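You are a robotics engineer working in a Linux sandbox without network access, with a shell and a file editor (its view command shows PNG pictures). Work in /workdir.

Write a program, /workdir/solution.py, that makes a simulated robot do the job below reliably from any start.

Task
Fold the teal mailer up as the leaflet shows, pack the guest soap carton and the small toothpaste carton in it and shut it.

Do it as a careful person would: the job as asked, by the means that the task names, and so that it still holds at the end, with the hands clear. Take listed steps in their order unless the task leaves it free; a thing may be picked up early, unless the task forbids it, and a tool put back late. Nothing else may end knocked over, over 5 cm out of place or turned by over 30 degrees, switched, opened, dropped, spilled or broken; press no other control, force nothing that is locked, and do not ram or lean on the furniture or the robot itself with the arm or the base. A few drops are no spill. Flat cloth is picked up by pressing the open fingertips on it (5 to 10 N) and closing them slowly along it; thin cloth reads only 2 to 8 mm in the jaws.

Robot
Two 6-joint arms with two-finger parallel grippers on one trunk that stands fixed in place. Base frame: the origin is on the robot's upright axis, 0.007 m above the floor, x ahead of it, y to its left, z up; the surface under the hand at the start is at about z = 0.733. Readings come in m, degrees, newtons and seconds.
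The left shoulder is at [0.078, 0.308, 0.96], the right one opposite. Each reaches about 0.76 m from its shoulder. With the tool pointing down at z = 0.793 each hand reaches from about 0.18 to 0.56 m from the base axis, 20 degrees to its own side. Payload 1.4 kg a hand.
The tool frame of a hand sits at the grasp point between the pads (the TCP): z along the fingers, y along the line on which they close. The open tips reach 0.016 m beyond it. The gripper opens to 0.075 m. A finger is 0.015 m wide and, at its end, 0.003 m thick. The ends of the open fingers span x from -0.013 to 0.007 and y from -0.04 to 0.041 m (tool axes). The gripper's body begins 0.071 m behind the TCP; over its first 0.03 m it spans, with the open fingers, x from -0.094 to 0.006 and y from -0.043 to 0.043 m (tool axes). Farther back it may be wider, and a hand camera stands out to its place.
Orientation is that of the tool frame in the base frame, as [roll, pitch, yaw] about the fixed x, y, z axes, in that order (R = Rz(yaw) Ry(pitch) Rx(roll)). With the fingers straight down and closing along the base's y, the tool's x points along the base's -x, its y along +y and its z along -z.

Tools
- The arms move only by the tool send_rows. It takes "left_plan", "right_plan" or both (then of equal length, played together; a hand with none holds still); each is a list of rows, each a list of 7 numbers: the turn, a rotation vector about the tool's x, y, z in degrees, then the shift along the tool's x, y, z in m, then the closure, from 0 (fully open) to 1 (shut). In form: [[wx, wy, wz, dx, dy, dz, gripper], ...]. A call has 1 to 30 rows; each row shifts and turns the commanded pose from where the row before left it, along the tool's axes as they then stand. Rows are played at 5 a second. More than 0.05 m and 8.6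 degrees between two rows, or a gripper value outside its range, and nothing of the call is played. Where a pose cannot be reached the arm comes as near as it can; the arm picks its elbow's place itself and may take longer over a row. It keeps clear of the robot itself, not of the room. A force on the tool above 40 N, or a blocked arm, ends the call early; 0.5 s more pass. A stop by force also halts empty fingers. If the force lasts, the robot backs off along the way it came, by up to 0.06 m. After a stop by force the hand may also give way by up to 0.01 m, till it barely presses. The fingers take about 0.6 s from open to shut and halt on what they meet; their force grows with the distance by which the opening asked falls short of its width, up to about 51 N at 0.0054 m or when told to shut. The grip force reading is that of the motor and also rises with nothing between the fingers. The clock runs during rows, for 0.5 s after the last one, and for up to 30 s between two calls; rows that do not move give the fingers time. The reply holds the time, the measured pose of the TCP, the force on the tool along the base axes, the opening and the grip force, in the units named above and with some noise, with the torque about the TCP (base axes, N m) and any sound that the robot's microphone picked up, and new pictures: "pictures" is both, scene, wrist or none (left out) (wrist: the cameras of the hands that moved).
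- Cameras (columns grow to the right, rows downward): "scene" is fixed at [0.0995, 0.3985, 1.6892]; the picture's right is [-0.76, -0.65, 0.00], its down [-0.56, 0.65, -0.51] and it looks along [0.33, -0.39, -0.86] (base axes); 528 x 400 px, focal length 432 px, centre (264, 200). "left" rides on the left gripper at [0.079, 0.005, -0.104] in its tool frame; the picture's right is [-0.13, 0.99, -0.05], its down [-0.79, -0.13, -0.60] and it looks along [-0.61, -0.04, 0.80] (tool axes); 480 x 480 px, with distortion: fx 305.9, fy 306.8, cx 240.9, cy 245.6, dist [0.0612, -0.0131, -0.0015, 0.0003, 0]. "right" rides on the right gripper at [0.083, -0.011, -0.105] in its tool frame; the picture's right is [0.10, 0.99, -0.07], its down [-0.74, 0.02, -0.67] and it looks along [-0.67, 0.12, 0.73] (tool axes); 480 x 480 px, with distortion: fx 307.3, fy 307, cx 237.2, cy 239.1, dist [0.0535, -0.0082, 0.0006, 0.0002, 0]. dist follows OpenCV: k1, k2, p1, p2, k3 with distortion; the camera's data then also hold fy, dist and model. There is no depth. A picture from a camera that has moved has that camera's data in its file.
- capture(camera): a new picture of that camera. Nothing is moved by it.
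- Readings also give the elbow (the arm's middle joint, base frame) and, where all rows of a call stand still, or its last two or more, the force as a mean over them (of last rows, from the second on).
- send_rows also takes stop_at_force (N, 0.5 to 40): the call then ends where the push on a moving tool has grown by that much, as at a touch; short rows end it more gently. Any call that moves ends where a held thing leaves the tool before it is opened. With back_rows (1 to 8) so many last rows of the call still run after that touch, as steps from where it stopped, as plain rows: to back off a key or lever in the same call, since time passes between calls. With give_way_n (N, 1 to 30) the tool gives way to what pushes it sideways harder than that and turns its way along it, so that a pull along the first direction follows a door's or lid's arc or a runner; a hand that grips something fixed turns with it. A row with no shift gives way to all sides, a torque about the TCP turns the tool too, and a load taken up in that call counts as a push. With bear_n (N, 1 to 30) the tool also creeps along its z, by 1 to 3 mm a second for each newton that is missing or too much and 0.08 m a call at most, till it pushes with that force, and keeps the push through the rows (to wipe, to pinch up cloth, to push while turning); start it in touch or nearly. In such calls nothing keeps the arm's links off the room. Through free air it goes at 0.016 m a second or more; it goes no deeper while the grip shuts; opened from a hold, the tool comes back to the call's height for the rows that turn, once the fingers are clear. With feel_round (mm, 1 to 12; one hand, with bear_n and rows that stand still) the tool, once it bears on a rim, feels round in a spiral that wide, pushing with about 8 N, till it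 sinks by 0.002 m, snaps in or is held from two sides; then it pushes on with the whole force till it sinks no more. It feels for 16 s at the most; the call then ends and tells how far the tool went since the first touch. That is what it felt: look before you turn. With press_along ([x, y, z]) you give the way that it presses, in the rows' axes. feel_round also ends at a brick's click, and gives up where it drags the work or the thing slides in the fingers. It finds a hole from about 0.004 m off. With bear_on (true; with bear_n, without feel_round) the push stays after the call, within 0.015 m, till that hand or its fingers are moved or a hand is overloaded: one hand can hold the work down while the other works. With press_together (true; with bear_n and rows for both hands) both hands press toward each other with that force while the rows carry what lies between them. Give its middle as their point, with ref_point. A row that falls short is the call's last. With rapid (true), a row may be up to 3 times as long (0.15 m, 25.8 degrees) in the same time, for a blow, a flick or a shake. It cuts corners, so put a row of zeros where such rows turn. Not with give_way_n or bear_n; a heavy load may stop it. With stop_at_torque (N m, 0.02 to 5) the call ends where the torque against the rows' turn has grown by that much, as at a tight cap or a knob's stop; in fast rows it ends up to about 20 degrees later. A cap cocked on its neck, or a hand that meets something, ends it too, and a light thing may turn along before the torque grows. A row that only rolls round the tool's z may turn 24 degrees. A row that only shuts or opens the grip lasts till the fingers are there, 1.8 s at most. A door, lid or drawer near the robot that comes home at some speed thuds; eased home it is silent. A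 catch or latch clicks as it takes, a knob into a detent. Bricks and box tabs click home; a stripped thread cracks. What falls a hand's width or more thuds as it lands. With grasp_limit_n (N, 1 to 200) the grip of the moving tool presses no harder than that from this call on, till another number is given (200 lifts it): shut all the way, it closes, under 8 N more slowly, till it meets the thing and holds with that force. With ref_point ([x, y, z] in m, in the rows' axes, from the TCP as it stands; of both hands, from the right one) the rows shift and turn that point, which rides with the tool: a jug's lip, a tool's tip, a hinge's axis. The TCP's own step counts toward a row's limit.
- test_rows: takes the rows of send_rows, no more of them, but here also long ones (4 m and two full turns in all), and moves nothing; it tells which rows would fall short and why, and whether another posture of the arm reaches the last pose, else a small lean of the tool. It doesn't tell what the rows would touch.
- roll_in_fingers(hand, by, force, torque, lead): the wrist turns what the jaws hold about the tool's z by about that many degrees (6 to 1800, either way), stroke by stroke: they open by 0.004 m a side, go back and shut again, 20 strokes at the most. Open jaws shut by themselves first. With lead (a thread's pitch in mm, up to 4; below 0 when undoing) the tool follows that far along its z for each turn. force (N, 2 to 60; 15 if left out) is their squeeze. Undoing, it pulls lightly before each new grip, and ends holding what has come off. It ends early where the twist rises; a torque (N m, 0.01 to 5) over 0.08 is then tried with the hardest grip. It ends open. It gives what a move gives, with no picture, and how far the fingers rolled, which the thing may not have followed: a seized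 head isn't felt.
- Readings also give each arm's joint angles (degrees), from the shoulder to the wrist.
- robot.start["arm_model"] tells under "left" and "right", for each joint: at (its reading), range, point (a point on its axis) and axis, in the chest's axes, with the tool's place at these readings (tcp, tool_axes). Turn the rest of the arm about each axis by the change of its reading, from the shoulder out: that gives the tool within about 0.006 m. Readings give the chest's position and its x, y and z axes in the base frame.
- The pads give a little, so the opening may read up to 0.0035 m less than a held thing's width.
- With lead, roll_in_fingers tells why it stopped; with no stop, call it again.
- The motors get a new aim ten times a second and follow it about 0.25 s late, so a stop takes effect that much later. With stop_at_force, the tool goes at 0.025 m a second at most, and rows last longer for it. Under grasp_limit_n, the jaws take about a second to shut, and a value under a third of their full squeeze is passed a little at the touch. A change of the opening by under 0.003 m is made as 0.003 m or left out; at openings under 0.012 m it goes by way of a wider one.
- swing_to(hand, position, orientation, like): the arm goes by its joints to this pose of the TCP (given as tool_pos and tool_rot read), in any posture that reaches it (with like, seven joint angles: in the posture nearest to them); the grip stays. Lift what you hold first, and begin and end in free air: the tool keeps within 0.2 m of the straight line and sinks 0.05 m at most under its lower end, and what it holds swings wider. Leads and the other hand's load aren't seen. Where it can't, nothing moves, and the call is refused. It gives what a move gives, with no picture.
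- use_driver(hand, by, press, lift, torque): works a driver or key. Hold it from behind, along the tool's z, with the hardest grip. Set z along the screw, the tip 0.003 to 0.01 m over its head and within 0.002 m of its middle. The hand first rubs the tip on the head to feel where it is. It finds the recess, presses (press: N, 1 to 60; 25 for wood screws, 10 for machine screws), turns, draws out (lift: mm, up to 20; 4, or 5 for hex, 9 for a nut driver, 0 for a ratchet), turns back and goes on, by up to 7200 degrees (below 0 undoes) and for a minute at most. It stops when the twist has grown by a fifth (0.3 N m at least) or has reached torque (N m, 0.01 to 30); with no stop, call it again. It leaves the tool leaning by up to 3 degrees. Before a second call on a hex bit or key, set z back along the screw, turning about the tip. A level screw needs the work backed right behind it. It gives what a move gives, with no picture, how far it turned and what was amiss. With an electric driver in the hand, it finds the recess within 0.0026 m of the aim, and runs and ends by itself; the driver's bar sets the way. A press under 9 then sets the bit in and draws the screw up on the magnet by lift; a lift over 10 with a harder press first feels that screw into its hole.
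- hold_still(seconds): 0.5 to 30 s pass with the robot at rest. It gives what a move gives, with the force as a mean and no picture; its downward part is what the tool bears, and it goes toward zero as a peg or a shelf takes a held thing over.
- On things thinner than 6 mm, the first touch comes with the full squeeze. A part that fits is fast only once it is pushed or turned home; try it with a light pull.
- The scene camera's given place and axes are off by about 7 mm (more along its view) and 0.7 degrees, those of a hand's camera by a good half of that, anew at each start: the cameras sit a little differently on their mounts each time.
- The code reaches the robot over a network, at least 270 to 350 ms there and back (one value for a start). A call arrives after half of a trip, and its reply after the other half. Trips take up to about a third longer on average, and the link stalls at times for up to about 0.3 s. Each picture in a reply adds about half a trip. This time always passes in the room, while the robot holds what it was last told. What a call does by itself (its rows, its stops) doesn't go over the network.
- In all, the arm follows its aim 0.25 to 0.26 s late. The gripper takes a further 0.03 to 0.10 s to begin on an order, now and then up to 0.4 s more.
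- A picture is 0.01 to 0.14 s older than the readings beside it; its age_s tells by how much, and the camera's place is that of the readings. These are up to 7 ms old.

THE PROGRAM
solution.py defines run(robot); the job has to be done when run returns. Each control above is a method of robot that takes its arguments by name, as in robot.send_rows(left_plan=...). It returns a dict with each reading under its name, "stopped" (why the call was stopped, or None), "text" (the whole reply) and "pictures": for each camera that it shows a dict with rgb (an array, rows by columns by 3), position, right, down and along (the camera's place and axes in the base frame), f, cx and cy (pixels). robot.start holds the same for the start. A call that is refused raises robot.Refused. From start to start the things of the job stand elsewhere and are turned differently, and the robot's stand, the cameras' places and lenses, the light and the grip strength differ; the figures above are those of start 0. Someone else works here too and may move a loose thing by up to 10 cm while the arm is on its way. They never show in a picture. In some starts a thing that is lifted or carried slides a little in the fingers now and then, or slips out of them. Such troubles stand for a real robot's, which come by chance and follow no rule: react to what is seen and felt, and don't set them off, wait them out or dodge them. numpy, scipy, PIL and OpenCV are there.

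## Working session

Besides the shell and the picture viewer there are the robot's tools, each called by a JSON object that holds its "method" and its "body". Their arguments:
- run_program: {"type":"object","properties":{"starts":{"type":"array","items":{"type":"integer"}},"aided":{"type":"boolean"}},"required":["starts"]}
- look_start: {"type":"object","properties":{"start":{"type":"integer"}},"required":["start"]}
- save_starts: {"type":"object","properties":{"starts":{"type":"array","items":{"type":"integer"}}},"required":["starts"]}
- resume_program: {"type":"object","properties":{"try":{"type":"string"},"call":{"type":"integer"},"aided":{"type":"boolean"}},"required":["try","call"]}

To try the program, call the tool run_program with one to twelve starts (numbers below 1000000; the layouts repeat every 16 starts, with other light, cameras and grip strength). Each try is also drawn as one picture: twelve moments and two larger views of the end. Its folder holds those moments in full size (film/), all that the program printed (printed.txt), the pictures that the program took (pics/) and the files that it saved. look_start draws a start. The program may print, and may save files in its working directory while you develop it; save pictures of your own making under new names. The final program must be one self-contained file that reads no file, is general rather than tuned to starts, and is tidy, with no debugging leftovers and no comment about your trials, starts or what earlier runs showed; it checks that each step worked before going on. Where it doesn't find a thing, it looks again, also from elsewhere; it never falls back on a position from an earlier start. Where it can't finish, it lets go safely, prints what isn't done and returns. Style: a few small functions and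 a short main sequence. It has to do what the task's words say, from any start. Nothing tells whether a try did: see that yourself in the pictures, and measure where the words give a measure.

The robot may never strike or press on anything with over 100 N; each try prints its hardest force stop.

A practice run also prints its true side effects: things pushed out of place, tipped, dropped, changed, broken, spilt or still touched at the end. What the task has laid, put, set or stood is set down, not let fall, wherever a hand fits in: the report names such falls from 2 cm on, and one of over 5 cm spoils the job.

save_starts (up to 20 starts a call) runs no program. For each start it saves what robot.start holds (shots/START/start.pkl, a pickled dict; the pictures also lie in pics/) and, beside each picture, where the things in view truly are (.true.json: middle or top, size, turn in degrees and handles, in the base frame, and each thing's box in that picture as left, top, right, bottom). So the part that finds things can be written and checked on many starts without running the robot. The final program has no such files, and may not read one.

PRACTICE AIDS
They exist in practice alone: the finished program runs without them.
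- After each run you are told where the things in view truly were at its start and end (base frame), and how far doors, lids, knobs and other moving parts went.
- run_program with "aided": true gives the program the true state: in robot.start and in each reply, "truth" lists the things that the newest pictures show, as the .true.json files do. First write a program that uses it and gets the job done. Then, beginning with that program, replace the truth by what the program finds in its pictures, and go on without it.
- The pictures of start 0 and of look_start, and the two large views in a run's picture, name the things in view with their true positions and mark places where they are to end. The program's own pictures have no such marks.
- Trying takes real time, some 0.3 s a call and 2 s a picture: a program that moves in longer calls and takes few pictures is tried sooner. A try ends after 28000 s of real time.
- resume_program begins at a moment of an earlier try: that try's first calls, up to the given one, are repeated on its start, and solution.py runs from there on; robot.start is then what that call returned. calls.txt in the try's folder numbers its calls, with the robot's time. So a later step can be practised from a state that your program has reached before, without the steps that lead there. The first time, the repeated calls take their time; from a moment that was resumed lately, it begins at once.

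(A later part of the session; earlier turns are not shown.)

```bash
cd /workdir && cat src/a_motion.py && cat src/b_vision.py
```

```text
"""Fold the teal mailer, pack the soap and the toothpaste, and shut the lid.

Lengths are in mm and angles in degrees. A pose is a 4 x 4 matrix; a hand's pose is that of its fingertips.
The box frame sits in the middle of the mailer's floor: x to its right wall, y to its back wall, z up.
"""
from collections import namedtuple

import cv2
import numpy as np
from scipy.ndimage import map_coordinates
from scipy.optimize import least_squares
from scipy.spatial.transform import Rotation

HANDS = ('left', 'right')
SIGN = {'left': -1, 'right': 1}


class Trouble(Exception):
    """A step could not be done."""


# ---------------------------------------------------------------- geometry

def unit(v):
    v = np.asarray(v, float)
    return v / np.maximum(np.linalg.norm(v, axis=-1, keepdims=True), 1e-9)


def cos(a):
    return np.cos(np.radians(a))


def sin(a):
    return np.sin(np.radians(a))


def turn(rotvec):
    return cv2.Rodrigues(np.radians(np.asarray(rotvec, float)))[0]


def rotvec(rot):
    return Rotation.from_matrix(rot).as_rotvec(degrees=True)


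def pose(pos=(0, 0, 0), rot=np.eye(3)):
    T = np.eye(4)
    T[:3, :3], T[:3, 3] = rot, pos
    return T


def inverse(T):
    return pose(-T[:3, 3] @ T[:3, :3], T[:3, :3].T)


def apply(T, points):
    return np.asarray(points, float) @ T[:3, :3].T + T[:3, 3]


def about(point, rot):
    return pose(point - rot @ point, rot)


def blend(A, B, t):
    return pose(A[:3, 3] + t * (B - A)[:3, 3], A[:3, :3] @ turn(t * rotvec(A[:3, :3].T @ B[:3, :3])))


def aim(heading, lean=0, roll=0):
    """Fingers down, then leaned to point toward the heading. With no roll the camera looks that way too."""
    return turn([0, 0, heading]) @ turn([0, 180 - lean, 0]) @ turn([0, 0, roll])


# ---------------------------------------------------------------- arm kinematics

UPPER_ARM, FOREARM, ELBOW_BEND, WRIST_LINK = 264, 252.24, 13.76, 74
WRIST_TO_TIP, TIP_TO_TCP = np.array([45, 0, 182.3]), pose([-1, 0, -16])
JOINT_FRICTION = np.array([.5, 1.25, .8, .7, .8, .7])
JOINT_STIFFNESS = np.array([80, 80, 80, 10, 10, 10])
FULL_OPEN = 75


def shoulder(hand):
    return np.array([60, -300 * SIGN[hand], 960])


def forward(hand, q):
    slopes = np.array([q[1], q[1] + q[2] - ELBOW_BEND, q[1] + q[2] + q[3]])
    links = np.array([UPPER_ARM, FOREARM, WRIST_LINK])
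    out, up = 20 + links @ sin(slopes), links @ cos(slopes)
    rot = turn([0, 0, q[0]]) @ turn([0, slopes[2], 0]) @ turn([q[4], 0, 0]) @ turn([0, 0, q[5]])
    return pose(shoulder(hand) + [out * cos(q[0]), out * sin(q[0]), up] + rot @ WRIST_TO_TIP, rot)


def joints(hand, T):
    """The joint angles for a pose, and about how many degrees are left to the nearest limit."""
    wrist = T[:3, 3] - T[:3, :3] @ WRIST_TO_TIP - shoulder(hand)
    yaw = np.arctan2(wrist[1], wrist[0])
    M = turn([0, 0, -np.degrees(yaw)]) @ T[:3, :3]
    pitch = np.arctan2(M[0, 2], M[2, 2]) % (2 * np.pi)
    out, up = np.hypot(*wrist[:2]) - 20 - WRIST_LINK * np.sin(pitch), wrist[2] - WRIST_LINK * np.cos(pitch)
    span = np.hypot(out, up)
    bend = np.arccos(np.clip((span ** 2 - UPPER_ARM ** 2 - FOREARM ** 2) / (2 * UPPER_ARM * FOREARM), -1, 1))
    lift = np.arctan2(out, up) - np.arctan2(FOREARM * np.sin(bend), UPPER_ARM + FOREARM * np.cos(bend))
    elbow = bend + np.radians(ELBOW_BEND)
    q = np.degrees([yaw, lift, elbow, pitch - lift - elbow, -np.arcsin(np.clip(M[1, 2], -1, 1)),
                    np.arctan2(M[1, 0], M[1, 1])])
    return q, min((UPPER_ARM + FOREARM - span) / 2, *(np.array([140, 118, 175, 88, 88, 118]) - abs(q)))


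def levers(hand, q):
    """How far the tips go for each joint's turn, in m a radian."""
    return np.array([(forward(hand, q + d) - forward(hand, q - d))[:3, 3] for d in np.eye(6)]) / np.radians(2000)


Stop = namedtuple('Stop', 'pose force gap speed', defaults=(np.zeros(3), None, None))


class Arms:
    """Both arms: paths of the fingertips, with the joints' offsets and friction made up for."""

    def __init__(self, robot):
        self.robot, self.reply, self.clicks = robot, robot.start, 0
        self.offset = {h: np.zeros(6) for h in HANDS}
        self.command = {h: self.reading(h) for h in HANDS}
        self.goal = dict(self.command)
        self.gap = {h: FULL_OPEN for h in HANDS}
        self.lead = {h: np.zeros(6) for h in HANDS}
        self.force = {h: np.zeros(3) for h in HANDS}

    def reading(self, hand):
        rot = Rotation.from_euler('xyz', self.reply[hand + '_tool_rot'], degrees=True).as_matrix()
        return pose(np.array(self.reply[hand + '_tool_pos']) * 1000, rot) @ inverse(TIP_TO_TCP)

    def where(self, hand):
        return forward(hand, joints(hand, self.reading(hand))[0] + self.offset[hand])

    def width(self, hand):
        return self.reply[hand + '_gripper_width'] * 1000

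    def correct(self, hand, offset):
        self.goal[hand] = forward(hand, joints(hand, self.goal[hand])[0] + offset - self.offset[hand])
        self.offset[hand] = offset

    def swing(self, hand, T):
        """Set the command outright to a pose given as the motors read it."""
        tcp = T @ TIP_TO_TCP
        angles = Rotation.from_matrix(tcp[:3, :3]).as_euler('xyz', degrees=True)
        self.reply = self.robot.swing_to(hand=hand, position=(tcp[:3, 3] / 1000).tolist(), orientation=angles.tolist())
        self.begin_at(hand, T)

    def begin_at(self, hand, T):
        self.command[hand], self.lead[hand], self.force[hand] = T, np.zeros(6), np.zeros(3)
        self.goal[hand] = forward(hand, joints(hand, T)[0] + self.offset[hand])

    def row(self, hand, T, force, gap):
        """The row that takes the hand on to a pose: each joint's command leads by its friction and its load."""
        q, room = joints(hand, T)
        if room < 2:
            raise Trouble(f'the {hand} hand cannot reach {T[:3, 3].round()} {q.round()}')
        self.lead[hand] = np.clip(self.lead[hand] + (q - joints(hand, self.goal[hand])[0]) / .1, -1, 1)
        load = np.degrees(levers(hand, q) @ force / JOINT_STIFFNESS) if force.any() else 0
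        command = forward(hand, q - self.offset[hand] + self.lead[hand] * JOINT_FRICTION + load)
        step = inverse(self.command[hand] @ TIP_TO_TCP) @ command @ TIP_TO_TCP
        self.goal[hand], self.command[hand], self.force[hand], self.gap[hand] = T, command, force, gap
        return [*rotvec(step[:3, :3]).tolist(), *(step[:3, 3] / 1000).tolist(), float(1 - gap / FULL_OPEN)]

    def play(self, rows, **options):
        for i in range(0, len(next(iter(rows.values()))), 30):
            plans = {h + '_plan': r[i:i + 30] for h, r in rows.items()}
            self.reply = self.robot.send_rows(pictures='none', **plans, **options)
            self.clicks += self.reply['text'].count('click')
            if self.reply['stopped'] or 'short' in self.reply['text']:
                for hand in rows:
                    self.begin_at(hand, self.reading(hand))
                raise Trouble(f"a move ended early: {self.reply['stopped']}")

    def move(self, paths, speed=100, rest=1, **options):
        """Lead the hands through their lists of stops together, at so many mm a second."""
        rows = {h: [] for h in paths}
        for i in range(max(map(len, paths.values()))):
            legs = {h: (Stop(self.goal[h], self.force[h], self.gap[h]), p[min(i, len(p) - 1)]) for h, p in paths.items()}
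            n = max(max(np.linalg.norm((b.pose - a.pose)[:3, 3]) * 5 / (b.speed or speed),
                        np.linalg.norm(rotvec(a.pose[:3, :3].T @ b.pose[:3, :3])) / 4 + np.linalg.norm(b.force - a.force) / 3, 1)
                    for a, b in legs.values())
            for t in np.linspace(0, 1, int(np.ceil(n)) + 1)[1:]:
                for h, (a, b) in legs.items():
                    gap = a.gap if b.gap is None else a.gap + t * (b.gap - a.gap)
                    rows[h].append(self.row(h, blend(a.pose, b.pose, t), a.force + t * (b.force - a.force), gap))
        self.play({h: r + [[0.] * 6 + r[-1][6:]] * rest for h, r in rows.items()}, **options)



# ---------------------------------------------------------------- the mailer's shape

Panel = namedtuple('Panel', 'parent hinge axis outline')
HALF_BOARD = 1.5


def mirrored(points):
    return [(-x, y) for x, y in points[::-1]]


def mailer_panels():
    """The panels of the flat blank. Names that end in + lie on its right, those in - on its left."""
    panels = {}
    for name, parent, y, half in [
            ('floor', None, 0, [(93, -56.6), (93, 56.6)]),
            ('front', 'floor', -56.6, [(3.5, -109.7), (7.8, -113.5), (9, -118), (89.7, -118), (89.7, -56.6)]),
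            ('back', 'floor', 56.6, [(89.7, 56.6), (89.7, 119.9)]),
            ('lid', 'back', 119.9, [(82.3, 119.9), (82.3, 229.5)]),
            ('flap', 'lid', 229.5, [(78, 229.5), (77, 267), (74, 277), (67, 284), (57, 286.5)])]:
        panels[name] = Panel(parent, np.array([0, y, 0]), np.array([np.sign(y), 0, 0]), half + mirrored(half))
    for side, sign, flip in ('+', 1, list), ('-', -1, mirrored):
        for name, parent, x, outline in [
                ('outer', 'floor', 93, [(93, -58), (156.3, -58), (156.3, 58), (93, 58)]),
                ('top', 'outer' + side, 156.3, [(156.3, -53.5), (163, -53.5), (163, 53.5), (156.3, 53.5)]),
                ('inner', 'top' + side, 163, [(163, -53.5), (225, -50.5), (225, 50.5), (163, 53.5)]),
                ('front ear', 'front', 89.7,
                 [(89.7, -117), (119, -115), (143.5, -99), (143.5, -63), (140, -60), (89.7, -60)]),
                ('back ear', 'back', 89.7, [(89.7, 60), (140, 60), (143.5, 63), (143.5, 99), (119, 115), (89.7, 117)]),
                ('wing', 'lid', 82.3,
                 [(82.3, 123), (96, 125), (110, 134), (124, 149), (137, 170), (137, 204), (82.3, 223)])]:
            panels[name + side] = Panel(parent, np.array([sign * x, 0, 0]), np.array([0, -sign, 0]), flip(outline))
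    return panels


PANELS = mailer_panels()
NAMES = list(PANELS)


def draw_blank():
    """Which panel lies where on the flat blank, in half millimetres round the floor's middle; -1 for none."""
    chart = np.full((1281, 1281), -1, np.int16)
    for i, panel in enumerate(PANELS.values()):
        cv2.fillPoly(chart, [np.int32(np.round(np.array(panel.outline) * 2 + 640))], i)
    return chart


BLANK = draw_blank()


def panel_at(points):
    cells = np.clip(np.round(points[..., :2] * 2 + 640), 0, 1280).astype(int)
    return BLANK[cells[..., 1], cells[..., 0]]


def rim_points():
    """Points along all the panels' edges: their panel, their place and the way out of the panel."""
    found = []
    for i, panel in enumerate(PANELS.values()):
        corners = np.c_[panel.outline, np.zeros(len(panel.outline))]
        for a, b in zip(corners, np.roll(corners, -1, 0)):
            n = int(np.linalg.norm(b - a) / 5)
            found += [(i, a + (b - a) * (k + .5) / n, unit(np.cross(b - a, [0, 0, 1]))) for k in range(n)]
    return map(np.array, zip(*found))


RIM_PANEL, RIM, RIM_OUT = rim_points()
RIM_CUT = panel_at(RIM + RIM_OUT * 1.2) < 0
FACE = np.array([p for p in np.mgrid[-216:217:24, -110:280:24, :1].reshape(3, -1).T if panel_at(p) >= 0])


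def panel_poses(box, angles):
    """For each panel, the pose that takes it from the flat blank to its place."""
    poses = [box]
    for panel, angle in zip(list(PANELS.values())[1:], angles):
        poses.append(poses[NAMES.index(panel.parent)] @ about(panel.hinge, turn(panel.axis * angle)))
    return np.array(poses)


def place(poses, points):
    return np.einsum('nij,nj->ni', poses[:, :3, :3], points) + poses[:, :3, 3]


def first_hit(poses, eye, points, skip):
    """At what share of the way from the eye to each point the first panel other than skip is met."""
    nearest = np.full(len(points), np.inf)
    for i, T in enumerate(poses):
        start, ends = apply(inverse(T), eye), apply(inverse(T), points)
        share = start[2] / (start[2] - ends[:, 2] + 1e-9)
        met = (share > 0) & (skip != i) & (panel_at(start + (ends - start) * share[:, None]) == i)
        nearest[met] = np.minimum(nearest, share)[met]
    return nearest


# ---------------------------------------------------------------- pictures

def arm_balls(hand, T, gap):
    """Balls (x, y, z, radius) that cover a hand and its arm."""
    balls = [(80, 0, -123, 19), (45, 0, -125, 9), (15, 0, -127, 9), (-45, 0, -135, 38), (-45, 0, -180, 40)]
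    for side in 1, -1:
        balls += [(x, side * (gap / 2 + y), z, r) for x, y, z, r in
                  [(0, 2, -4, 7), (-4, 3, -15, 12), (-11, 6, -32, 19), (-12, 12, -58, 24), (-52, 8, -62, 26)]]
        balls += [(-15, side * 24, -92, 28), (-72, side * 24, -90, 28)]
    q = joints(hand, T)[0]
    out, up = np.array([cos(q[0]), sin(q[0]), 0]), np.array([0, 0, 1])
    elbow = shoulder(hand) + (20 + UPPER_ARM * sin(q[1])) * out + UPPER_ARM * cos(q[1]) * up
    wrist = pose(apply(T, -WRIST_TO_TIP), turn([0, 0, q[0]]) @ turn([0, q[1:4].sum(), 0]))
    links = [apply(wrist, [-65, 0, 0]), *np.linspace(apply(wrist, [0, 0, -WRIST_LINK]), elbow + 40 * up, 6),
             *np.linspace(elbow, shoulder(hand), 6)]
    balls = np.array(balls)
    return np.r_[np.c_[apply(T, balls[:, :3]), balls[:, 3]], np.c_[links, np.full(len(links), 46)]]


class View:
    """A picture with its lens and its camera's pose."""

    def __init__(self, name, picture):
        self.name, self.lens, self.rgb = name, picture, picture['rgb'].astype(np.float32)
        axes = Rotation.from_matrix(np.c_[picture['right'], picture['down'], picture['along']]).as_matrix()
        self.camera = pose(np.array(picture['position']) * 1000, axes)
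        red, self.green, _ = cv2.split(cv2.GaussianBlur(self.rgb, (0, 0), .7))
        self.tint = self.green - red
        self.teal = self.tint > .3 * self.green + 4

    def pixels(self, points, camera=None):
        local = apply(inverse(self.camera if camera is None else camera), points)
        x, y = np.moveaxis(np.clip(local[..., :2] / np.maximum(local[..., 2:], 1e-3), -1.2, 1.2), -1, 0)
        k1, k2, p1, p2, _ = self.lens.get('dist', np.zeros(5))
        r = x * x + y * y
        gain = 1 + k1 * r + k2 * r * r
        x, y = x * gain + 2 * p1 * x * y + p2 * (r + 2 * x * x), y * gain + p1 * (r + 2 * y * y) + 2 * p2 * x * y
        f = self.lens['f']
        return np.stack([self.lens['cx'] + f * x, self.lens['cy'] + self.lens.get('fy', f) * y], -1)

    def shows(self, pixels, margin=4):
        return ((pixels > margin) & (pixels < np.array(self.tint.shape[::-1]) - 1 - margin)).all(-1)


def sample(image, pixels):
    return map_coordinates(image, [pixels[..., 1], pixels[..., 0]], np.float32, order=1, mode='nearest')


def teal_edges(view, pixels, normals, reach):
    """How far along each normal the nearest edge from teal to something else lies; inf where there is none."""
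    steps = np.arange(-np.ceil(np.max(reach)) - 3, np.ceil(np.max(reach)) + 3.1, .25)
    line = pixels[:, None] + normals[:, None] * steps[:, None]
    tint, teal = sample(view.tint, line), sample(view.teal, line) > .5
    drop = (tint[:, :-8] - tint[:, 8:])[:, 7:-7]
    peak = (drop[:, 1:-1] >= drop[:, :-2]) & (drop[:, 1:-1] > drop[:, 2:])
    edge = peak & teal[:, 2:-22] & (drop[:, 1:-1] > .3 * tint[:, 2:-22] + 2)
    edge &= (np.reshape(reach, (-1, 1)) < 9) | ~teal[:, 24:]
    away = np.where(edge, steps[12:-12], np.inf)
    away = away[np.arange(len(away)), abs(away).argmin(1)]
    return np.where(abs(away) <= reach, away, np.inf)


def camera_mount(view, tips, gap):
    """The camera's pose on its hand, corrected by where the picture shows the fingertips."""
    points, along = [], []
    for side in 1, -1:
        corners = np.array([(-24.8, 0, -23), (-6.5, 0, 0), (5, 0, 0), (5, 2.7, 0), (5.3, 6.6, -23)])
        corners = (corners + [0, gap / 2, 0]) * [1, side, 1]
        for a, b, n in zip(corners, corners[1:], (6, 2, 3, 8)):
            points += list(np.linspace(a, b, n + 2)[1:-1])
            along += [(b - a) * side / 100] * n
    points, given, shift = np.array(points), inverse(tips) @ view.camera, np.zeros(3)
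    for reach in 20, 14, 8, 4, 3:
        pixels = view.pixels(points + shift, given)
        normals = unit(view.pixels(points + shift + along, given) - pixels) @ [[0, -1], [1, 0]]
        steps = np.arange(-reach - 1, reach + 1.1, .25)
        grey = sample(view.green, pixels[:, None] + normals[:, None] * steps[:, None])
        seen = pixels + normals * steps[4:-4][(grey[:, 8:] - grey[:, :-8]).argmax(1), None]
        shift = least_squares(lambda s: np.r_[((view.pixels(points + s, given) - seen) * normals).sum(1), s / 4],
                              shift, loss='cauchy', f_scale=max(.7, reach / 4)).x
    return pose(-shift) @ given


class Tracker:
    """A Kalman filter over the mailer's pose and creases and the errors of the arms and of the scene camera."""

    BOX, CREASES, SCENE = slice(0, 6), slice(6, 22), slice(22, 28)
    ZERO, PLAY = {'left': slice(28, 34), 'right': slice(34, 40)}, {'left': slice(40, 46), 'right': slice(46, 52)}
    PLAY_SIZE = np.array([.15, .2, .2, .4, .4, .4])

    def __init__(self, arms):
        self.arms = arms
        self.x = np.r_[400, 0, 740, 0, 0, -90, np.zeros(46)]
        self.cov = np.diag(np.r_[12, 12, 8, .01, .01, 3, np.full(16, .05), [.7] * 3, 6, 6, 10,
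                                 np.full(12, 1.6), self.PLAY_SIZE, self.PLAY_SIZE] ** 2)
        self.mount = {}

    @staticmethod
    def box_of(x):
        return pose(x[:3], turn([0, 0, x[5]]) @ turn([x[3], x[4], 0]))

    @property
    def box(self):
        return self.box_of(self.x)

    def angle(self, name):
        return self.x[5 + NAMES.index(name)]

    def panel(self, name):
        return panel_poses(self.box, self.x[self.CREASES])[NAMES.index(name)]

    def reset(self, index, value, doubt):
        self.cov[index], self.cov[:, index] = 0, 0
        index = np.arange(len(self.x))[index]
        self.x[index], self.cov[index, index] = value, np.square(doubt)

    def expect(self, name, angle, doubt):
        """Take a crease to be at an angle; with no doubt it is fixed there."""
        self.reset(5 + NAMES.index(name), angle, doubt + .05)

    def loosen(self, shift, swivel, creases=0):
        """Allow for the mailer having slid, and its loose creases having moved."""
        doubt = np.r_[shift, shift, 0, 0, 0, swivel, creases * (self.cov.diagonal()[self.CREASES] > .003), np.zeros(30)]
        self.cov += np.diag(doubt ** 2)

    def shoot(self, name):
        arms = self.arms
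        view = View(name, arms.robot.capture(camera=name)['pictures'][name])
        view.given = view.camera
        view.joints = {h: joints(h, arms.reading(h))[0] for h in HANDS}
        view.gaps = {h: arms.width(h) for h in HANDS}
        if name in HANDS and name not in self.mount:
            self.mount[name] = camera_mount(view, arms.reading(name), arms.width(name))
        view.camera = self.camera_of(view, self.x)
        return view

    def hand_of(self, view, hand, x):
        return forward(hand, view.joints[hand] + x[self.ZERO[hand]] + x[self.PLAY[hand]])

    def camera_of(self, view, x):
        if view.name == 'scene':
            return view.given @ pose(x[self.SCENE][3:], turn(x[self.SCENE][:3]))
        return self.hand_of(view, view.name, x) @ self.mount[view.name]

    def balls(self, view):
        return np.vstack([arm_balls(h, self.hand_of(view, h, self.x), view.gaps[h])[3 * (h == view.name):] for h in HANDS])

    def unhidden(self, view, points):
        """Which points no arm hides."""
        balls, eye = self.balls(view), view.camera[:3, 3]
        rays, centres = points - eye, balls[:, :3] - eye
        share = np.clip(rays @ centres.T / (rays ** 2).sum(1)[:, None], 0, 1)
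        return (np.linalg.norm(rays[:, None] * share[..., None] - centres, axis=-1) > balls[:, 3]).all(1)

    def edges(self, view, x):
        """The rim points that should show as edges: their numbers, places on the blank, pixels and normals."""
        view.camera, poses = self.camera_of(view, x), panel_poses(self.box_of(x), x[self.CREASES])
        eye, own = view.camera[:3, 3], poses[RIM_PANEL]
        to_eye = unit(np.einsum('nji,nj->ni', own[:, :3, :3], eye - place(own, RIM)))
        flat = RIM + np.sign(to_eye) * [0, 0, HALF_BOARD]
        points, cut_shows = place(own, flat), (to_eye * RIM_OUT).sum(1)
        pixels, scale = view.pixels(points), view.lens['f'] / np.linalg.norm(points - eye, axis=1)
        along = unit(view.pixels(place(own, flat + np.cross([0, 0, 1], RIM_OUT))) - pixels)
        normals = along @ [[0, 1], [-1, 0]] * np.sign(to_eye[:, 2:])
        beside = np.c_[normals, np.zeros(len(RIM))] @ view.camera[:3, :3].T * (2 + 2 / scale)[:, None]
        keep = view.shows(pixels) & self.unhidden(view, points) & (abs(to_eye[:, 2]) * scale > .12)
        keep &= np.minimum(first_hit(poses, eye, points, RIM_PANEL), first_hit(poses, eye, points - beside, RIM_PANEL)) > .995
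        keep &= np.isinf(first_hit(poses, eye, points + beside, RIM_PANEL)) | RIM_CUT & (cut_shows * scale > .3)
        return np.flatnonzero(keep), flat[keep], pixels[keep], normals[keep]

    def support(self, views, x, name=None):
        """How many of the edge points, of one panel or of all, the pictures confirm, and how many they should."""
        found = due = 0
        for view in views:
            index, _, pixels, normals = self.edges(view, x)
            own = np.full(len(index), True) if name is None else RIM_PANEL[index] == NAMES.index(name)
            found += np.isfinite(teal_edges(view, pixels[own], normals[own], 2)).sum()
            due += own.sum()
        return found, due

    def fit(self, views):
        """Match the edges over and over, each time in a narrower band."""
        x, prior = self.x.copy(), np.linalg.inv(self.cov)
        for band in 3, 2, 1.3, .8, .5, .3, .15, 0, 0:
            found = [self.edges(view, x) for view in views]

            def across(state):
                poses = panel_poses(self.box_of(state), state[self.CREASES])
                return np.concatenate([(v.pixels(place(poses[RIM_PANEL[i]], flat), self.camera_of(v, state)) * n).sum(1)
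                                       for v, (i, flat, _, n) in zip(views, found)])

            slopes = (np.array([across(x + d) for d in np.eye(len(x)) / 100]) - across(x)).T * 100
            doubt = np.sqrt((slopes @ self.cov * slopes).sum(1))
            reach = 3 + band * np.minimum(doubt, 16)
            parts = np.split(reach, np.cumsum([len(f[0]) for f in found]))
            away = np.concatenate([teal_edges(v, f[2], f[3], r) for v, f, r in zip(views, found, parts) if len(r)] + [[]])
            seen = np.isfinite(away)
            slopes, away, scale, step = slopes[seen], away[seen], reach[seen] / 4, np.zeros(len(x))
            for _ in range(4):
                weights = .25 / (scale ** 2 + (away - slopes @ step) ** 2) * np.maximum(scale, 1)
                information = prior + slopes.T * weights @ slopes
                step = np.linalg.solve(information, slopes.T @ (weights * away) + prior @ (self.x - x))
            x += step
        return x, np.linalg.inv(information)

    def search(self, span, swivel):
        """Find the mailer anew: where, near its last place, its panels best cover the scene picture's teal."""
        view = self.shoot('scene')
        bare = np.float32(~view.teal)
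        for *centre, radius in self.balls(view):
            size = view.lens['f'] * radius / np.linalg.norm(centre - view.camera[:3, 3])
            cv2.circle(bare, np.int32(view.pixels(centre)), int(size), 0, -1)
        evidence = cv2.blur(view.teal - bare, (9, 9))
        evidence[[0, -1]], evidence[:, [0, -1]] = 0, 0
        shape = place(panel_poses(np.eye(4), self.x[self.CREASES])[panel_at(FACE)], FACE)
        spots = self.x[:3] + np.mgrid[-span:span:10, -span:span:10, :1].reshape(3, -1).T
        best = (-np.inf,)
        for heading in self.x[5] + np.arange(-swivel, swivel, 5):
            pixels = view.pixels(spots[:, None] + shape @ turn([0, 0, heading]).T)
            scores = cv2.remap(evidence, np.float32(pixels), None, cv2.INTER_NEAREST).mean(1)
            best = max(best, (scores.max(), *spots[scores.argmax(), :2], heading))
        self.reset([0, 1, 5], best[1:], [10, 10, 3])

    def look(self, *cameras):
        """Take pictures and fit the state to them. Tells whether they bear it out; if not, it is left as it was."""
        for hand in set(cameras) & set(HANDS):
            self.reset(self.PLAY[hand], 0, self.PLAY_SIZE * (1 + np.linalg.norm(self.arms.force[hand]) / 10))
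        self.views = [self.shoot(name) for name in cameras]
        x, cov = self.fit(self.views)
        found, due = self.support(self.views, x)
        if found < .55 * due + 5:
            return False
        self.x, self.cov = x, cov
        for hand in HANDS:
            if not self.arms.force[hand].any():
                self.arms.correct(hand, x[self.ZERO[hand]] + x[self.PLAY[hand]])
        return True
```

```bash
cd /workdir && cat src/c_job.py && cat e20.py
```

```text
# ---------------------------------------------------------------- the job

OTHER = {'left': 'right', 'right': 'left'}
SIDE = {'left': '-', 'right': '+'}
UP = np.array([0, 0, 1.])
BENCH = turn([0, 0, -90])
BLANK_MIDDLE = np.array([0, 50, 0])


def blade(hand, lean, tilt=0):
    """Pointing across from the hand's own side, one finger over the other, the camera toward the robot."""
    return turn([tilt, 0, 0]) @ aim(90 + 90 * SIGN[hand], lean, 90 * SIGN[hand])


def fork(hand, lean, tilt=0):
    """Pointing across from the hand's own side, the fingers side by side, the camera under the hand."""
    return turn([tilt, 0, 0]) @ aim(90 + 90 * SIGN[hand], lean)


class Job:
    def __init__(self, robot):
        self.arms = Arms(robot)
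        self.eyes = Tracker(self.arms)

    @property
    def frame(self):
        """The box frame, turned by quarters so that x points to the robot's right."""
        return self.eyes.box @ pose(rot=turn([0, 0, -90 * round(self.eyes.x[5] / 90 + 1)]))

    def at(self, point, rot, force=(0, 0, 0), gap=None, speed=None):
        frame = self.frame
        return Stop(frame @ pose(point, rot), frame[:3, :3] @ force, gap, speed)

    def stand_back(self, *hands):
        self.arms.move({h: [Stop(pose([330, -400 * SIGN[h], 930], aim(0)))] for h in hands}, speed=200, rest=2)

    def survey(self):
        for hand in HANDS:
            self.arms.swing(hand, self.arms.reading(hand))
        self.stand_back(*HANDS)
        self.eyes.search(360, 180)
        self.eyes.look('scene')
        self.ahead = np.clip(apply(self.eyes.box, BLANK_MIDDLE)[0] - 20, 345, 410)
        middle = pose(np.clip(self.eyes.x[:3], [380, -70, 0], [420, 70, 1000]), BENCH)
        for out, ahead, height, heading, lean, roll in (190, -50, 160, 20, 0, 0), (170, 0, 90, 70, 20, 0), (150, -20, 70, 90, 30, 80):
            self.arms.move({h: [Stop(middle @ pose([out * s, ahead, height], aim(90 + heading * s, lean, roll * s)))]
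                            for h, s in SIGN.items()}, speed=150, rest=2)
            self.eyes.look(*HANDS)

    def press(self, hand, point, rot, force, gap):
        return [self.at(point + 25 * UP, rot, gap=gap), self.at(point - 2 * UP, rot, speed=40), self.at(point, rot, -force * UP)]

    def drag(self, spots, target, angle):
        """Press on the flat blank at spots round its middle, and slide that to the target while it turns."""
        arms, eyes, middle = self.arms, self.eyes, apply(self.eyes.box, BLANK_MIDDLE)

        def stop(hand, t, height, force=0, speed=None):
            point, ahead = (middle + u * (target - middle) + turn([0, 0, (u - .6) * angle]) @ spots[hand] for u in (t, t + .01))
            return Stop(pose(point + height * UP, BENCH @ blade(hand, 20)), force * (unit(ahead - point) / 2 - UP), 0, speed)

        arms.move({h: [stop(h, 0, 60), stop(h, 0, 15), stop(h, 0, -1, 0, 40),
                       *(stop(h, t, -1, 6, 60) for t in np.linspace(0, 1.2, 6)), stop(h, 1.2, -1), stop(h, 1.2, 90)]
                   for h in spots}, speed=150, rest=2)
        eyes.x[:3] = target - turn([0, 0, angle]) @ (middle - eyes.x[:3])
        eyes.x[5] += angle
        eyes.search(120, 44)
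        eyes.look('scene', *HANDS)

    def lay_out(self):
        """Bring the blank before the robot, its front toward the right hand and its lid toward the left."""
        eyes = self.eyes
        for _ in range(8):
            middle, angle = apply(eyes.box, BLANK_MIDDLE), -eyes.x[5]
            target = np.array([self.ahead, 10, middle[2]])
            if np.linalg.norm(target - middle) > 90:
                nearer = HANDS[int(middle[1] < 0)]
                self.stand_back(OTHER[nearer])
                self.drag({nearer: np.zeros(3)}, target, 0)
            elif np.linalg.norm(target - middle) > 15 or abs(angle) > 6:
                self.drag({h: [0, -105 * SIGN[h], 0] for h in HANDS}, target, angle / (abs(angle) // 60 + 1))
            else:
                return
        raise Trouble('the blank does not slide into place')

    def fold(self, hand, name, keys, force):
        """Push a panel round its crease, as hard as it takes. A key: the angle, the spot pushed, the hand's turn."""
        arms, eyes, force = self.arms, self.eyes, force * UP
        for (first, *start), (last, *end) in zip(keys, keys[1:]):
            for t in np.linspace(0, 1, int(abs(last - first) // 18) + 2)[1:]:
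                eyes.expect(name, first + t * (last - first), 5)
                panel, tips = eyes.panel(name), blend(pose(*start), pose(*end), t)
                goal = pose(apply(panel, tips[:3, 3]), (self.frame @ tips)[:3, :3])
                arms.move({hand: [Stop(goal, panel[:3, :3] @ force)]}, speed=60, rest=0)
                behind = (goal - arms.where(hand))[:3, 3] @ panel[:3, :3]
                force = np.clip(force + behind * [.05, .05, .09], [-2, -2, -1], [2, 2, 7])

    def see(self, *cameras):
        """Look; where the mailer is not as expected, search for it."""
        if not self.eyes.look(*cameras):
            self.eyes.search(130, 45)
            if not self.eyes.look('scene', *HANDS):
                raise Trouble('the mailer is not to be seen as it should be')

    def carry(self, hand, heading):
        """Take the mailer by its front wall and slide it to the middle of the bench, turned to the heading."""
        arms, eyes = self.arms, self.eyes

        def stop(box, height, gap):
            return Stop(box @ pose([35 * SIGN[hand], -57, height], aim(90, 0, 90)), gap=gap)

        arms.move({hand: [stop(eyes.box, 100, 50)]}, speed=150, rest=2)
        self.see(hand)
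        start = eyes.box
        eyes.x[[0, 1, 5]] = self.ahead + 25, 0, heading
        arms.move({hand: [stop(start, 38, 50), stop(start, 38, 0)]}, rest=5, grasp_limit_n=15)
        arms.move({hand: [stop(blend(start, eyes.box, t), 38, 0) for t in (.25, .5, .75, 1)]}, speed=60)
        arms.move({hand: [stop(eyes.box, 38, 30)]}, rest=2)
        arms.move({hand: [stop(eyes.box, 100, 30)]}, grasp_limit_n=200)
        eyes.loosen(6, 4)

    def at_front(self, hand, height, gap, force=0):
        """A hand astride the front wall."""
        return self.at([42 * SIGN[hand], -56.6 - gap / 8, height], fork(hand, 25), -force * UP, gap)

    def hold_front(self, hand):
        self.arms.move({hand: [self.at_front(hand, 100, 50)]}, speed=150, rest=2)
        self.see(hand)
        self.arms.move({hand: [self.at_front(hand, 20, 50), self.at_front(hand, 20, 0)]}, rest=6, grasp_limit_n=30)
        self.arms.move({hand: [self.at_front(hand, 19, 0, 10)]})

    def let_go(self, hand):
        """Open the jaws round a wall and draw them up off it."""
        T = self.arms.goal[hand]
        self.arms.move({hand: [Stop(T), Stop(pose(2 * UP) @ T, gap=36)]}, rest=2, grasp_limit_n=200)
        self.arms.move({hand: [Stop(pose(40 * UP) @ T @ pose(-40 * UP))]})

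    def fold_ear(self, hand, wall):
        """Push an ear in, far enough for it to spring back to a right angle."""
        arms, eyes, s, name = self.arms, self.eyes, SIGN[hand], f'{wall} ear{SIDE[hand]}'
        way, low, first, last = {'back': (1, 90, fork(hand, 55, 15), fork(hand, 50, 15)),
                                 'front': (-1, 76, fork(hand, 42, 22), fork(hand, 45))}[wall]
        start, end = np.array([131 * s, low * way, -4]), np.array([128 * s, 90 * way, -4])
        panel = inverse(self.frame) @ eyes.panel(name)
        arms.move({hand: [self.at(apply(panel, start + [out * s, 0, -behind]) + height * UP, first, gap=0)
                          for out, behind, height in ((35, 0, 50), (28, 18, 8), (0, 14, 0))]}, speed=120)
        self.fold(hand, name, [(eyes.angle(name), start, first), (60, start, first), (110, end, last), (160, end, last)], 1)
        arms.robot.hold_still(seconds=2)
        arms.move({hand: [self.at([70 * s, 10 * way, 45], last), self.at([130 * s, 0, 75], last),
                          self.at([170 * s, 0, 90], fork(hand, 30), gap=60)]}, rest=2)
        eyes.expect(name, 88, 8)
        eyes.loosen(1, 1, 3)
        eyes.look(*HANDS)

    def at_side(self, hand, gap, back=90, away=0, tip=0, force=0):
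        """A hand astride its side's back ear, with the back wall at an angle and the mailer tipped to that side."""
        s = SIGN[hand]
        box = self.eyes.box @ about(PANELS['outer' + SIDE[hand]].hinge, turn([0, tip * s, 0]))
        ear = about(PANELS['back'].hinge, turn([back - 90, 0, 0])) @ pose([89.7 * s, 20, 24], blade(hand, 0, 33))
        return Stop(box @ ear @ pose(-away * UP), -force * UP, gap)

    def hold_side(self, hand):
        """Take hold of the back ear, and set the back wall upright by it."""
        arms, eyes = self.arms, self.eyes
        arms.move({hand: [self.at_side(hand, 50, max(eyes.angle('back'), 80), 75)]}, speed=150, rest=2)
        eyes.loosen(3, 1.5, 3)
        self.see(*HANDS)
        back = eyes.angle('back')
        arms.move({hand: [self.at_side(hand, 50, back, 40), self.at_side(hand, 50, back), self.at_side(hand, 0, back)]},
                  speed=60, rest=5)
        arms.move({hand: [self.at_side(hand, 0, back + t * (90 - back), force=10 * t) for t in (.25, .5, .75, 1)]}, speed=40)
        eyes.expect('back', 90, 2)

    def raise_side(self, hand):
        """While the other hand tips the mailer, get a finger under the side wall, and stand it up."""
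        arms, s, holder = self.arms, SIGN[hand], OTHER[hand]

        def finger(x, z, speed=None):
            return self.at([x * s, -15, z], blade(hand, 50), gap=0, speed=speed)

        arms.move({hand: [finger(200, 110), finger(255, 50)]}, speed=150, rest=2)
        self.eyes.loosen(3, 1.5, 2)
        self.see(hand)
        arms.move({holder: [self.at_side(holder, 0, force=2), self.at_side(holder, 0, tip=7, force=2)]}, rest=2)
        arms.move({hand: [finger(240, 2, 60), finger(212, 2, 50)]})
        arms.move({holder: [self.at_side(holder, 0, force=10)], hand: [finger(206, 22)]}, speed=30)
        self.fold(hand, 'outer' + SIDE[hand], [(0, [206 * s, -15, 20], blade(hand, 50)),
                                               (88, [200 * s, -10, 18], blade(hand, 45, 18))], .7)

    def roll_side(self, hand):
        """Roll the side wall over the ears with one finger, the other backing it; then draw the tabs into the slots."""
        arms, s = self.arms, SIGN[hand]
        for x, z, lean, gap in ((68, 107, 35, 0), (54, 98, 25, 20), (44, 84, 15, 50), (38, 68, 8, 72), (40, 49, 2, 66),
                                (47, 32, 0, 54), (59, 18, 0, 39), (68, 12, 0, 28)):
            rot = blade(hand, lean, 28)
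            arms.move({hand: [self.at([x * s, -8, z] - rot[:, 1] * s * gap / 2, rot, -UP, gap)]}, speed=40)
        arms.move({hand: [self.at([88 * s, -8, 14], rot, gap=0)]}, speed=15, rest=7)
        self.let_go(hand)
        for name, angle in ('outer', 90), ('top', 81), ('inner', 99), ('front ear', 90), ('back ear', 90):
            self.eyes.expect(name + SIDE[hand], angle, 0)

    def press_tabs(self, hand):
        """Press on top of the side wall till both tabs have clicked."""
        arms = self.arms

        def stop(height, force=0):
            return self.at([78 * SIGN[hand], -12, height], blade(hand, 58, 26), -force * UP, 0)

        arms.move({hand: [stop(95), stop(72)]})
        for force in 8, 14, 20, 26, 32:
            arms.move({hand: [stop(63, force)]}, speed=30, rest=3)
            if arms.clicks >= 2:
                break
        arms.move({hand: [stop(66), stop(100)]})

    def at_lid(self, hand, out, ahead, gap):
        """A hand that points across at the upright lid, its jaws' middle so far ahead of it."""
        lid = self.eyes.panel('lid') @ pose([0, 170, 0], turn([-90, 0, 0]))
        return Stop(lid @ pose([out * SIGN[hand], -ahead, 0], fork(hand, 72)), gap=gap)

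    def hold_lid(self, hand):
        self.arms.move({hand: [self.at_lid(hand, 165, 60, 60), self.at_lid(hand, 165, 0, 60)]}, speed=150, rest=2)
        self.arms.move({hand: [self.at_lid(hand, 66, 0, 60), self.at_lid(hand, 66, 0, 0)]}, rest=5)

    def fold_flap(self, hand):
        """Crease the flap so that it stays short of a right angle: its spring is what keeps the lid shut."""
        arms, s = self.arms, SIGN[hand]
        spot, first, last = [10 * s, 275, -4], fork(hand, 60, -10), turn([0, 0, -25 * s]) @ fork(hand, 65)
        arms.move({hand: [self.at([170 * s, -30, 215], fork(hand, 60), gap=0), self.at([150 * s, 85, 225], first),
                          self.at([10 * s, 80, 220], first)]}, speed=150)
        self.fold(hand, 'flap', [(0, spot, first), (70, spot, fork(hand, 60)), (132, spot, last), (133, spot, last)], 3.5)
        arms.robot.hold_still(seconds=1)
        arms.move({hand: [self.at([20 * s, -25, 165], last), self.at([170 * s, -25, 150], last)]})
        self.eyes.expect('flap', 75, 8)

    def fold_wing(self, hand):
        """Push the wing round with one finger, and squeeze it flat on the lid; it springs back to over a right angle."""
        path = (160, 0, 0), (160, -25, 0), (122, -20, 0), (121, 8, 0), (110, 24, 4), (94, 20, 36), (78, 4, 70), (64, 2, 62), (54, 2, 40)
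        for spot in path:
            self.arms.move({hand: [self.at_lid(hand, *spot)]}, speed=50)
        self.arms.move({hand: [self.at_lid(hand, 50, 2, 0)]}, rest=12)
        self.eyes.expect('wing' + SIDE[hand], 175, 3)

    def tuck(self):
        """Lower the lid with one finger while another keeps the flap in; then press the lid home."""
        arms, eyes = self.arms, self.eyes

        def on(name, spot, rot, force=0):
            panel = eyes.panel(name)
            return Stop(pose(apply(panel, spot), self.frame[:3, :3] @ rot), force * panel[:3, 2], 0)

        def both(lid, flap, away, force):
            eyes.expect('lid', lid, 4)
            eyes.expect('flap', flap, 4)
            return {'left': [on('lid', [-32, 165, min(lid - 32, -4)], fork('left', 57), lid / 15)],
                    'right': [on('flap', [6, 264, -away], fork('right', 50, lid * .6), force)]}

        flap = eyes.angle('flap')
        arms.move({'left': [self.at([-150, 85, 130], fork('left', 57), gap=0)],
                   'right': [self.at([130, 20, 225], fork('right', 50), gap=0)]}, speed=150)
        for key in (0, flap, 25, 0), (0, flap, 4, .5), (8, 98, 4, 3), (20, 112, 4, 3.5), (35, 112, 4, 3.5), (48, 114, 4, 4), (58, 114, 4, 4), (67, 112, 4, 4):
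            arms.move(both(*key), speed=50)
        arms.move({'right': [self.at([20, -80, 90], fork('right', 50, 40)), self.at([150, -60, 110], fork('right', 45), gap=60)]})
        self.fold('left', 'lid', [(67, [-32, 165, -3], fork('left', 57)), (92, [-32, 165, -3], fork('left', 40))], 4)
        arms.move({'left': [on('lid', [-32, 165, -3], fork('left', 40), 14)]}, rest=10)
        arms.move({'left': [on('lid', [-32, 165, -3], fork('left', 40)), on('lid', [-30, 165, -50], fork('left', 40))]}, speed=40, rest=5)
def view(job):
    job.arms.move({h:[job.at([190*s,-60,120],aim(90+55*s,35),gap=60)] for h,s in SIGN.items()},speed=150,rest=2); job.eyes.loosen(6,3,3); job.see('scene',*HANDS)
def main(robot):
    job=load(robot,50,'tray'); arms=job.arms; eyes=job.eyes
    for s in '+-':
        for name, angle in ('outer', 90), ('top', 81), ('inner', 99), ('front ear', 90), ('back ear', 90): eyes.expect(name+s,angle,0)
    CFG['rep']=('fold','tuck')
    job.hold_lid('left'); arms.robot.capture(camera='scene'); job.fold_flap('right'); save(job,'flap')
    job.fold_wing('right')
    arms.move({'left':[job.at_lid('left',66,0,40),job.at_lid('left',160,0,40)]})
    job.fold_wing('left')
    arms.move({h:[job.at_lid(h,52,8,50),job.at_lid(h,70,16,70),job.at_lid(h,120,16,70)] for h in HANDS},speed=50)
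    for n in '+-': eyes.expect('wing'+n,100,6)
    view(job); save(job,'wings')
    job.tuck(); eyes.expect('flap',90,0); eyes.expect('lid',88,5); view(job); save(job,'shut')
```

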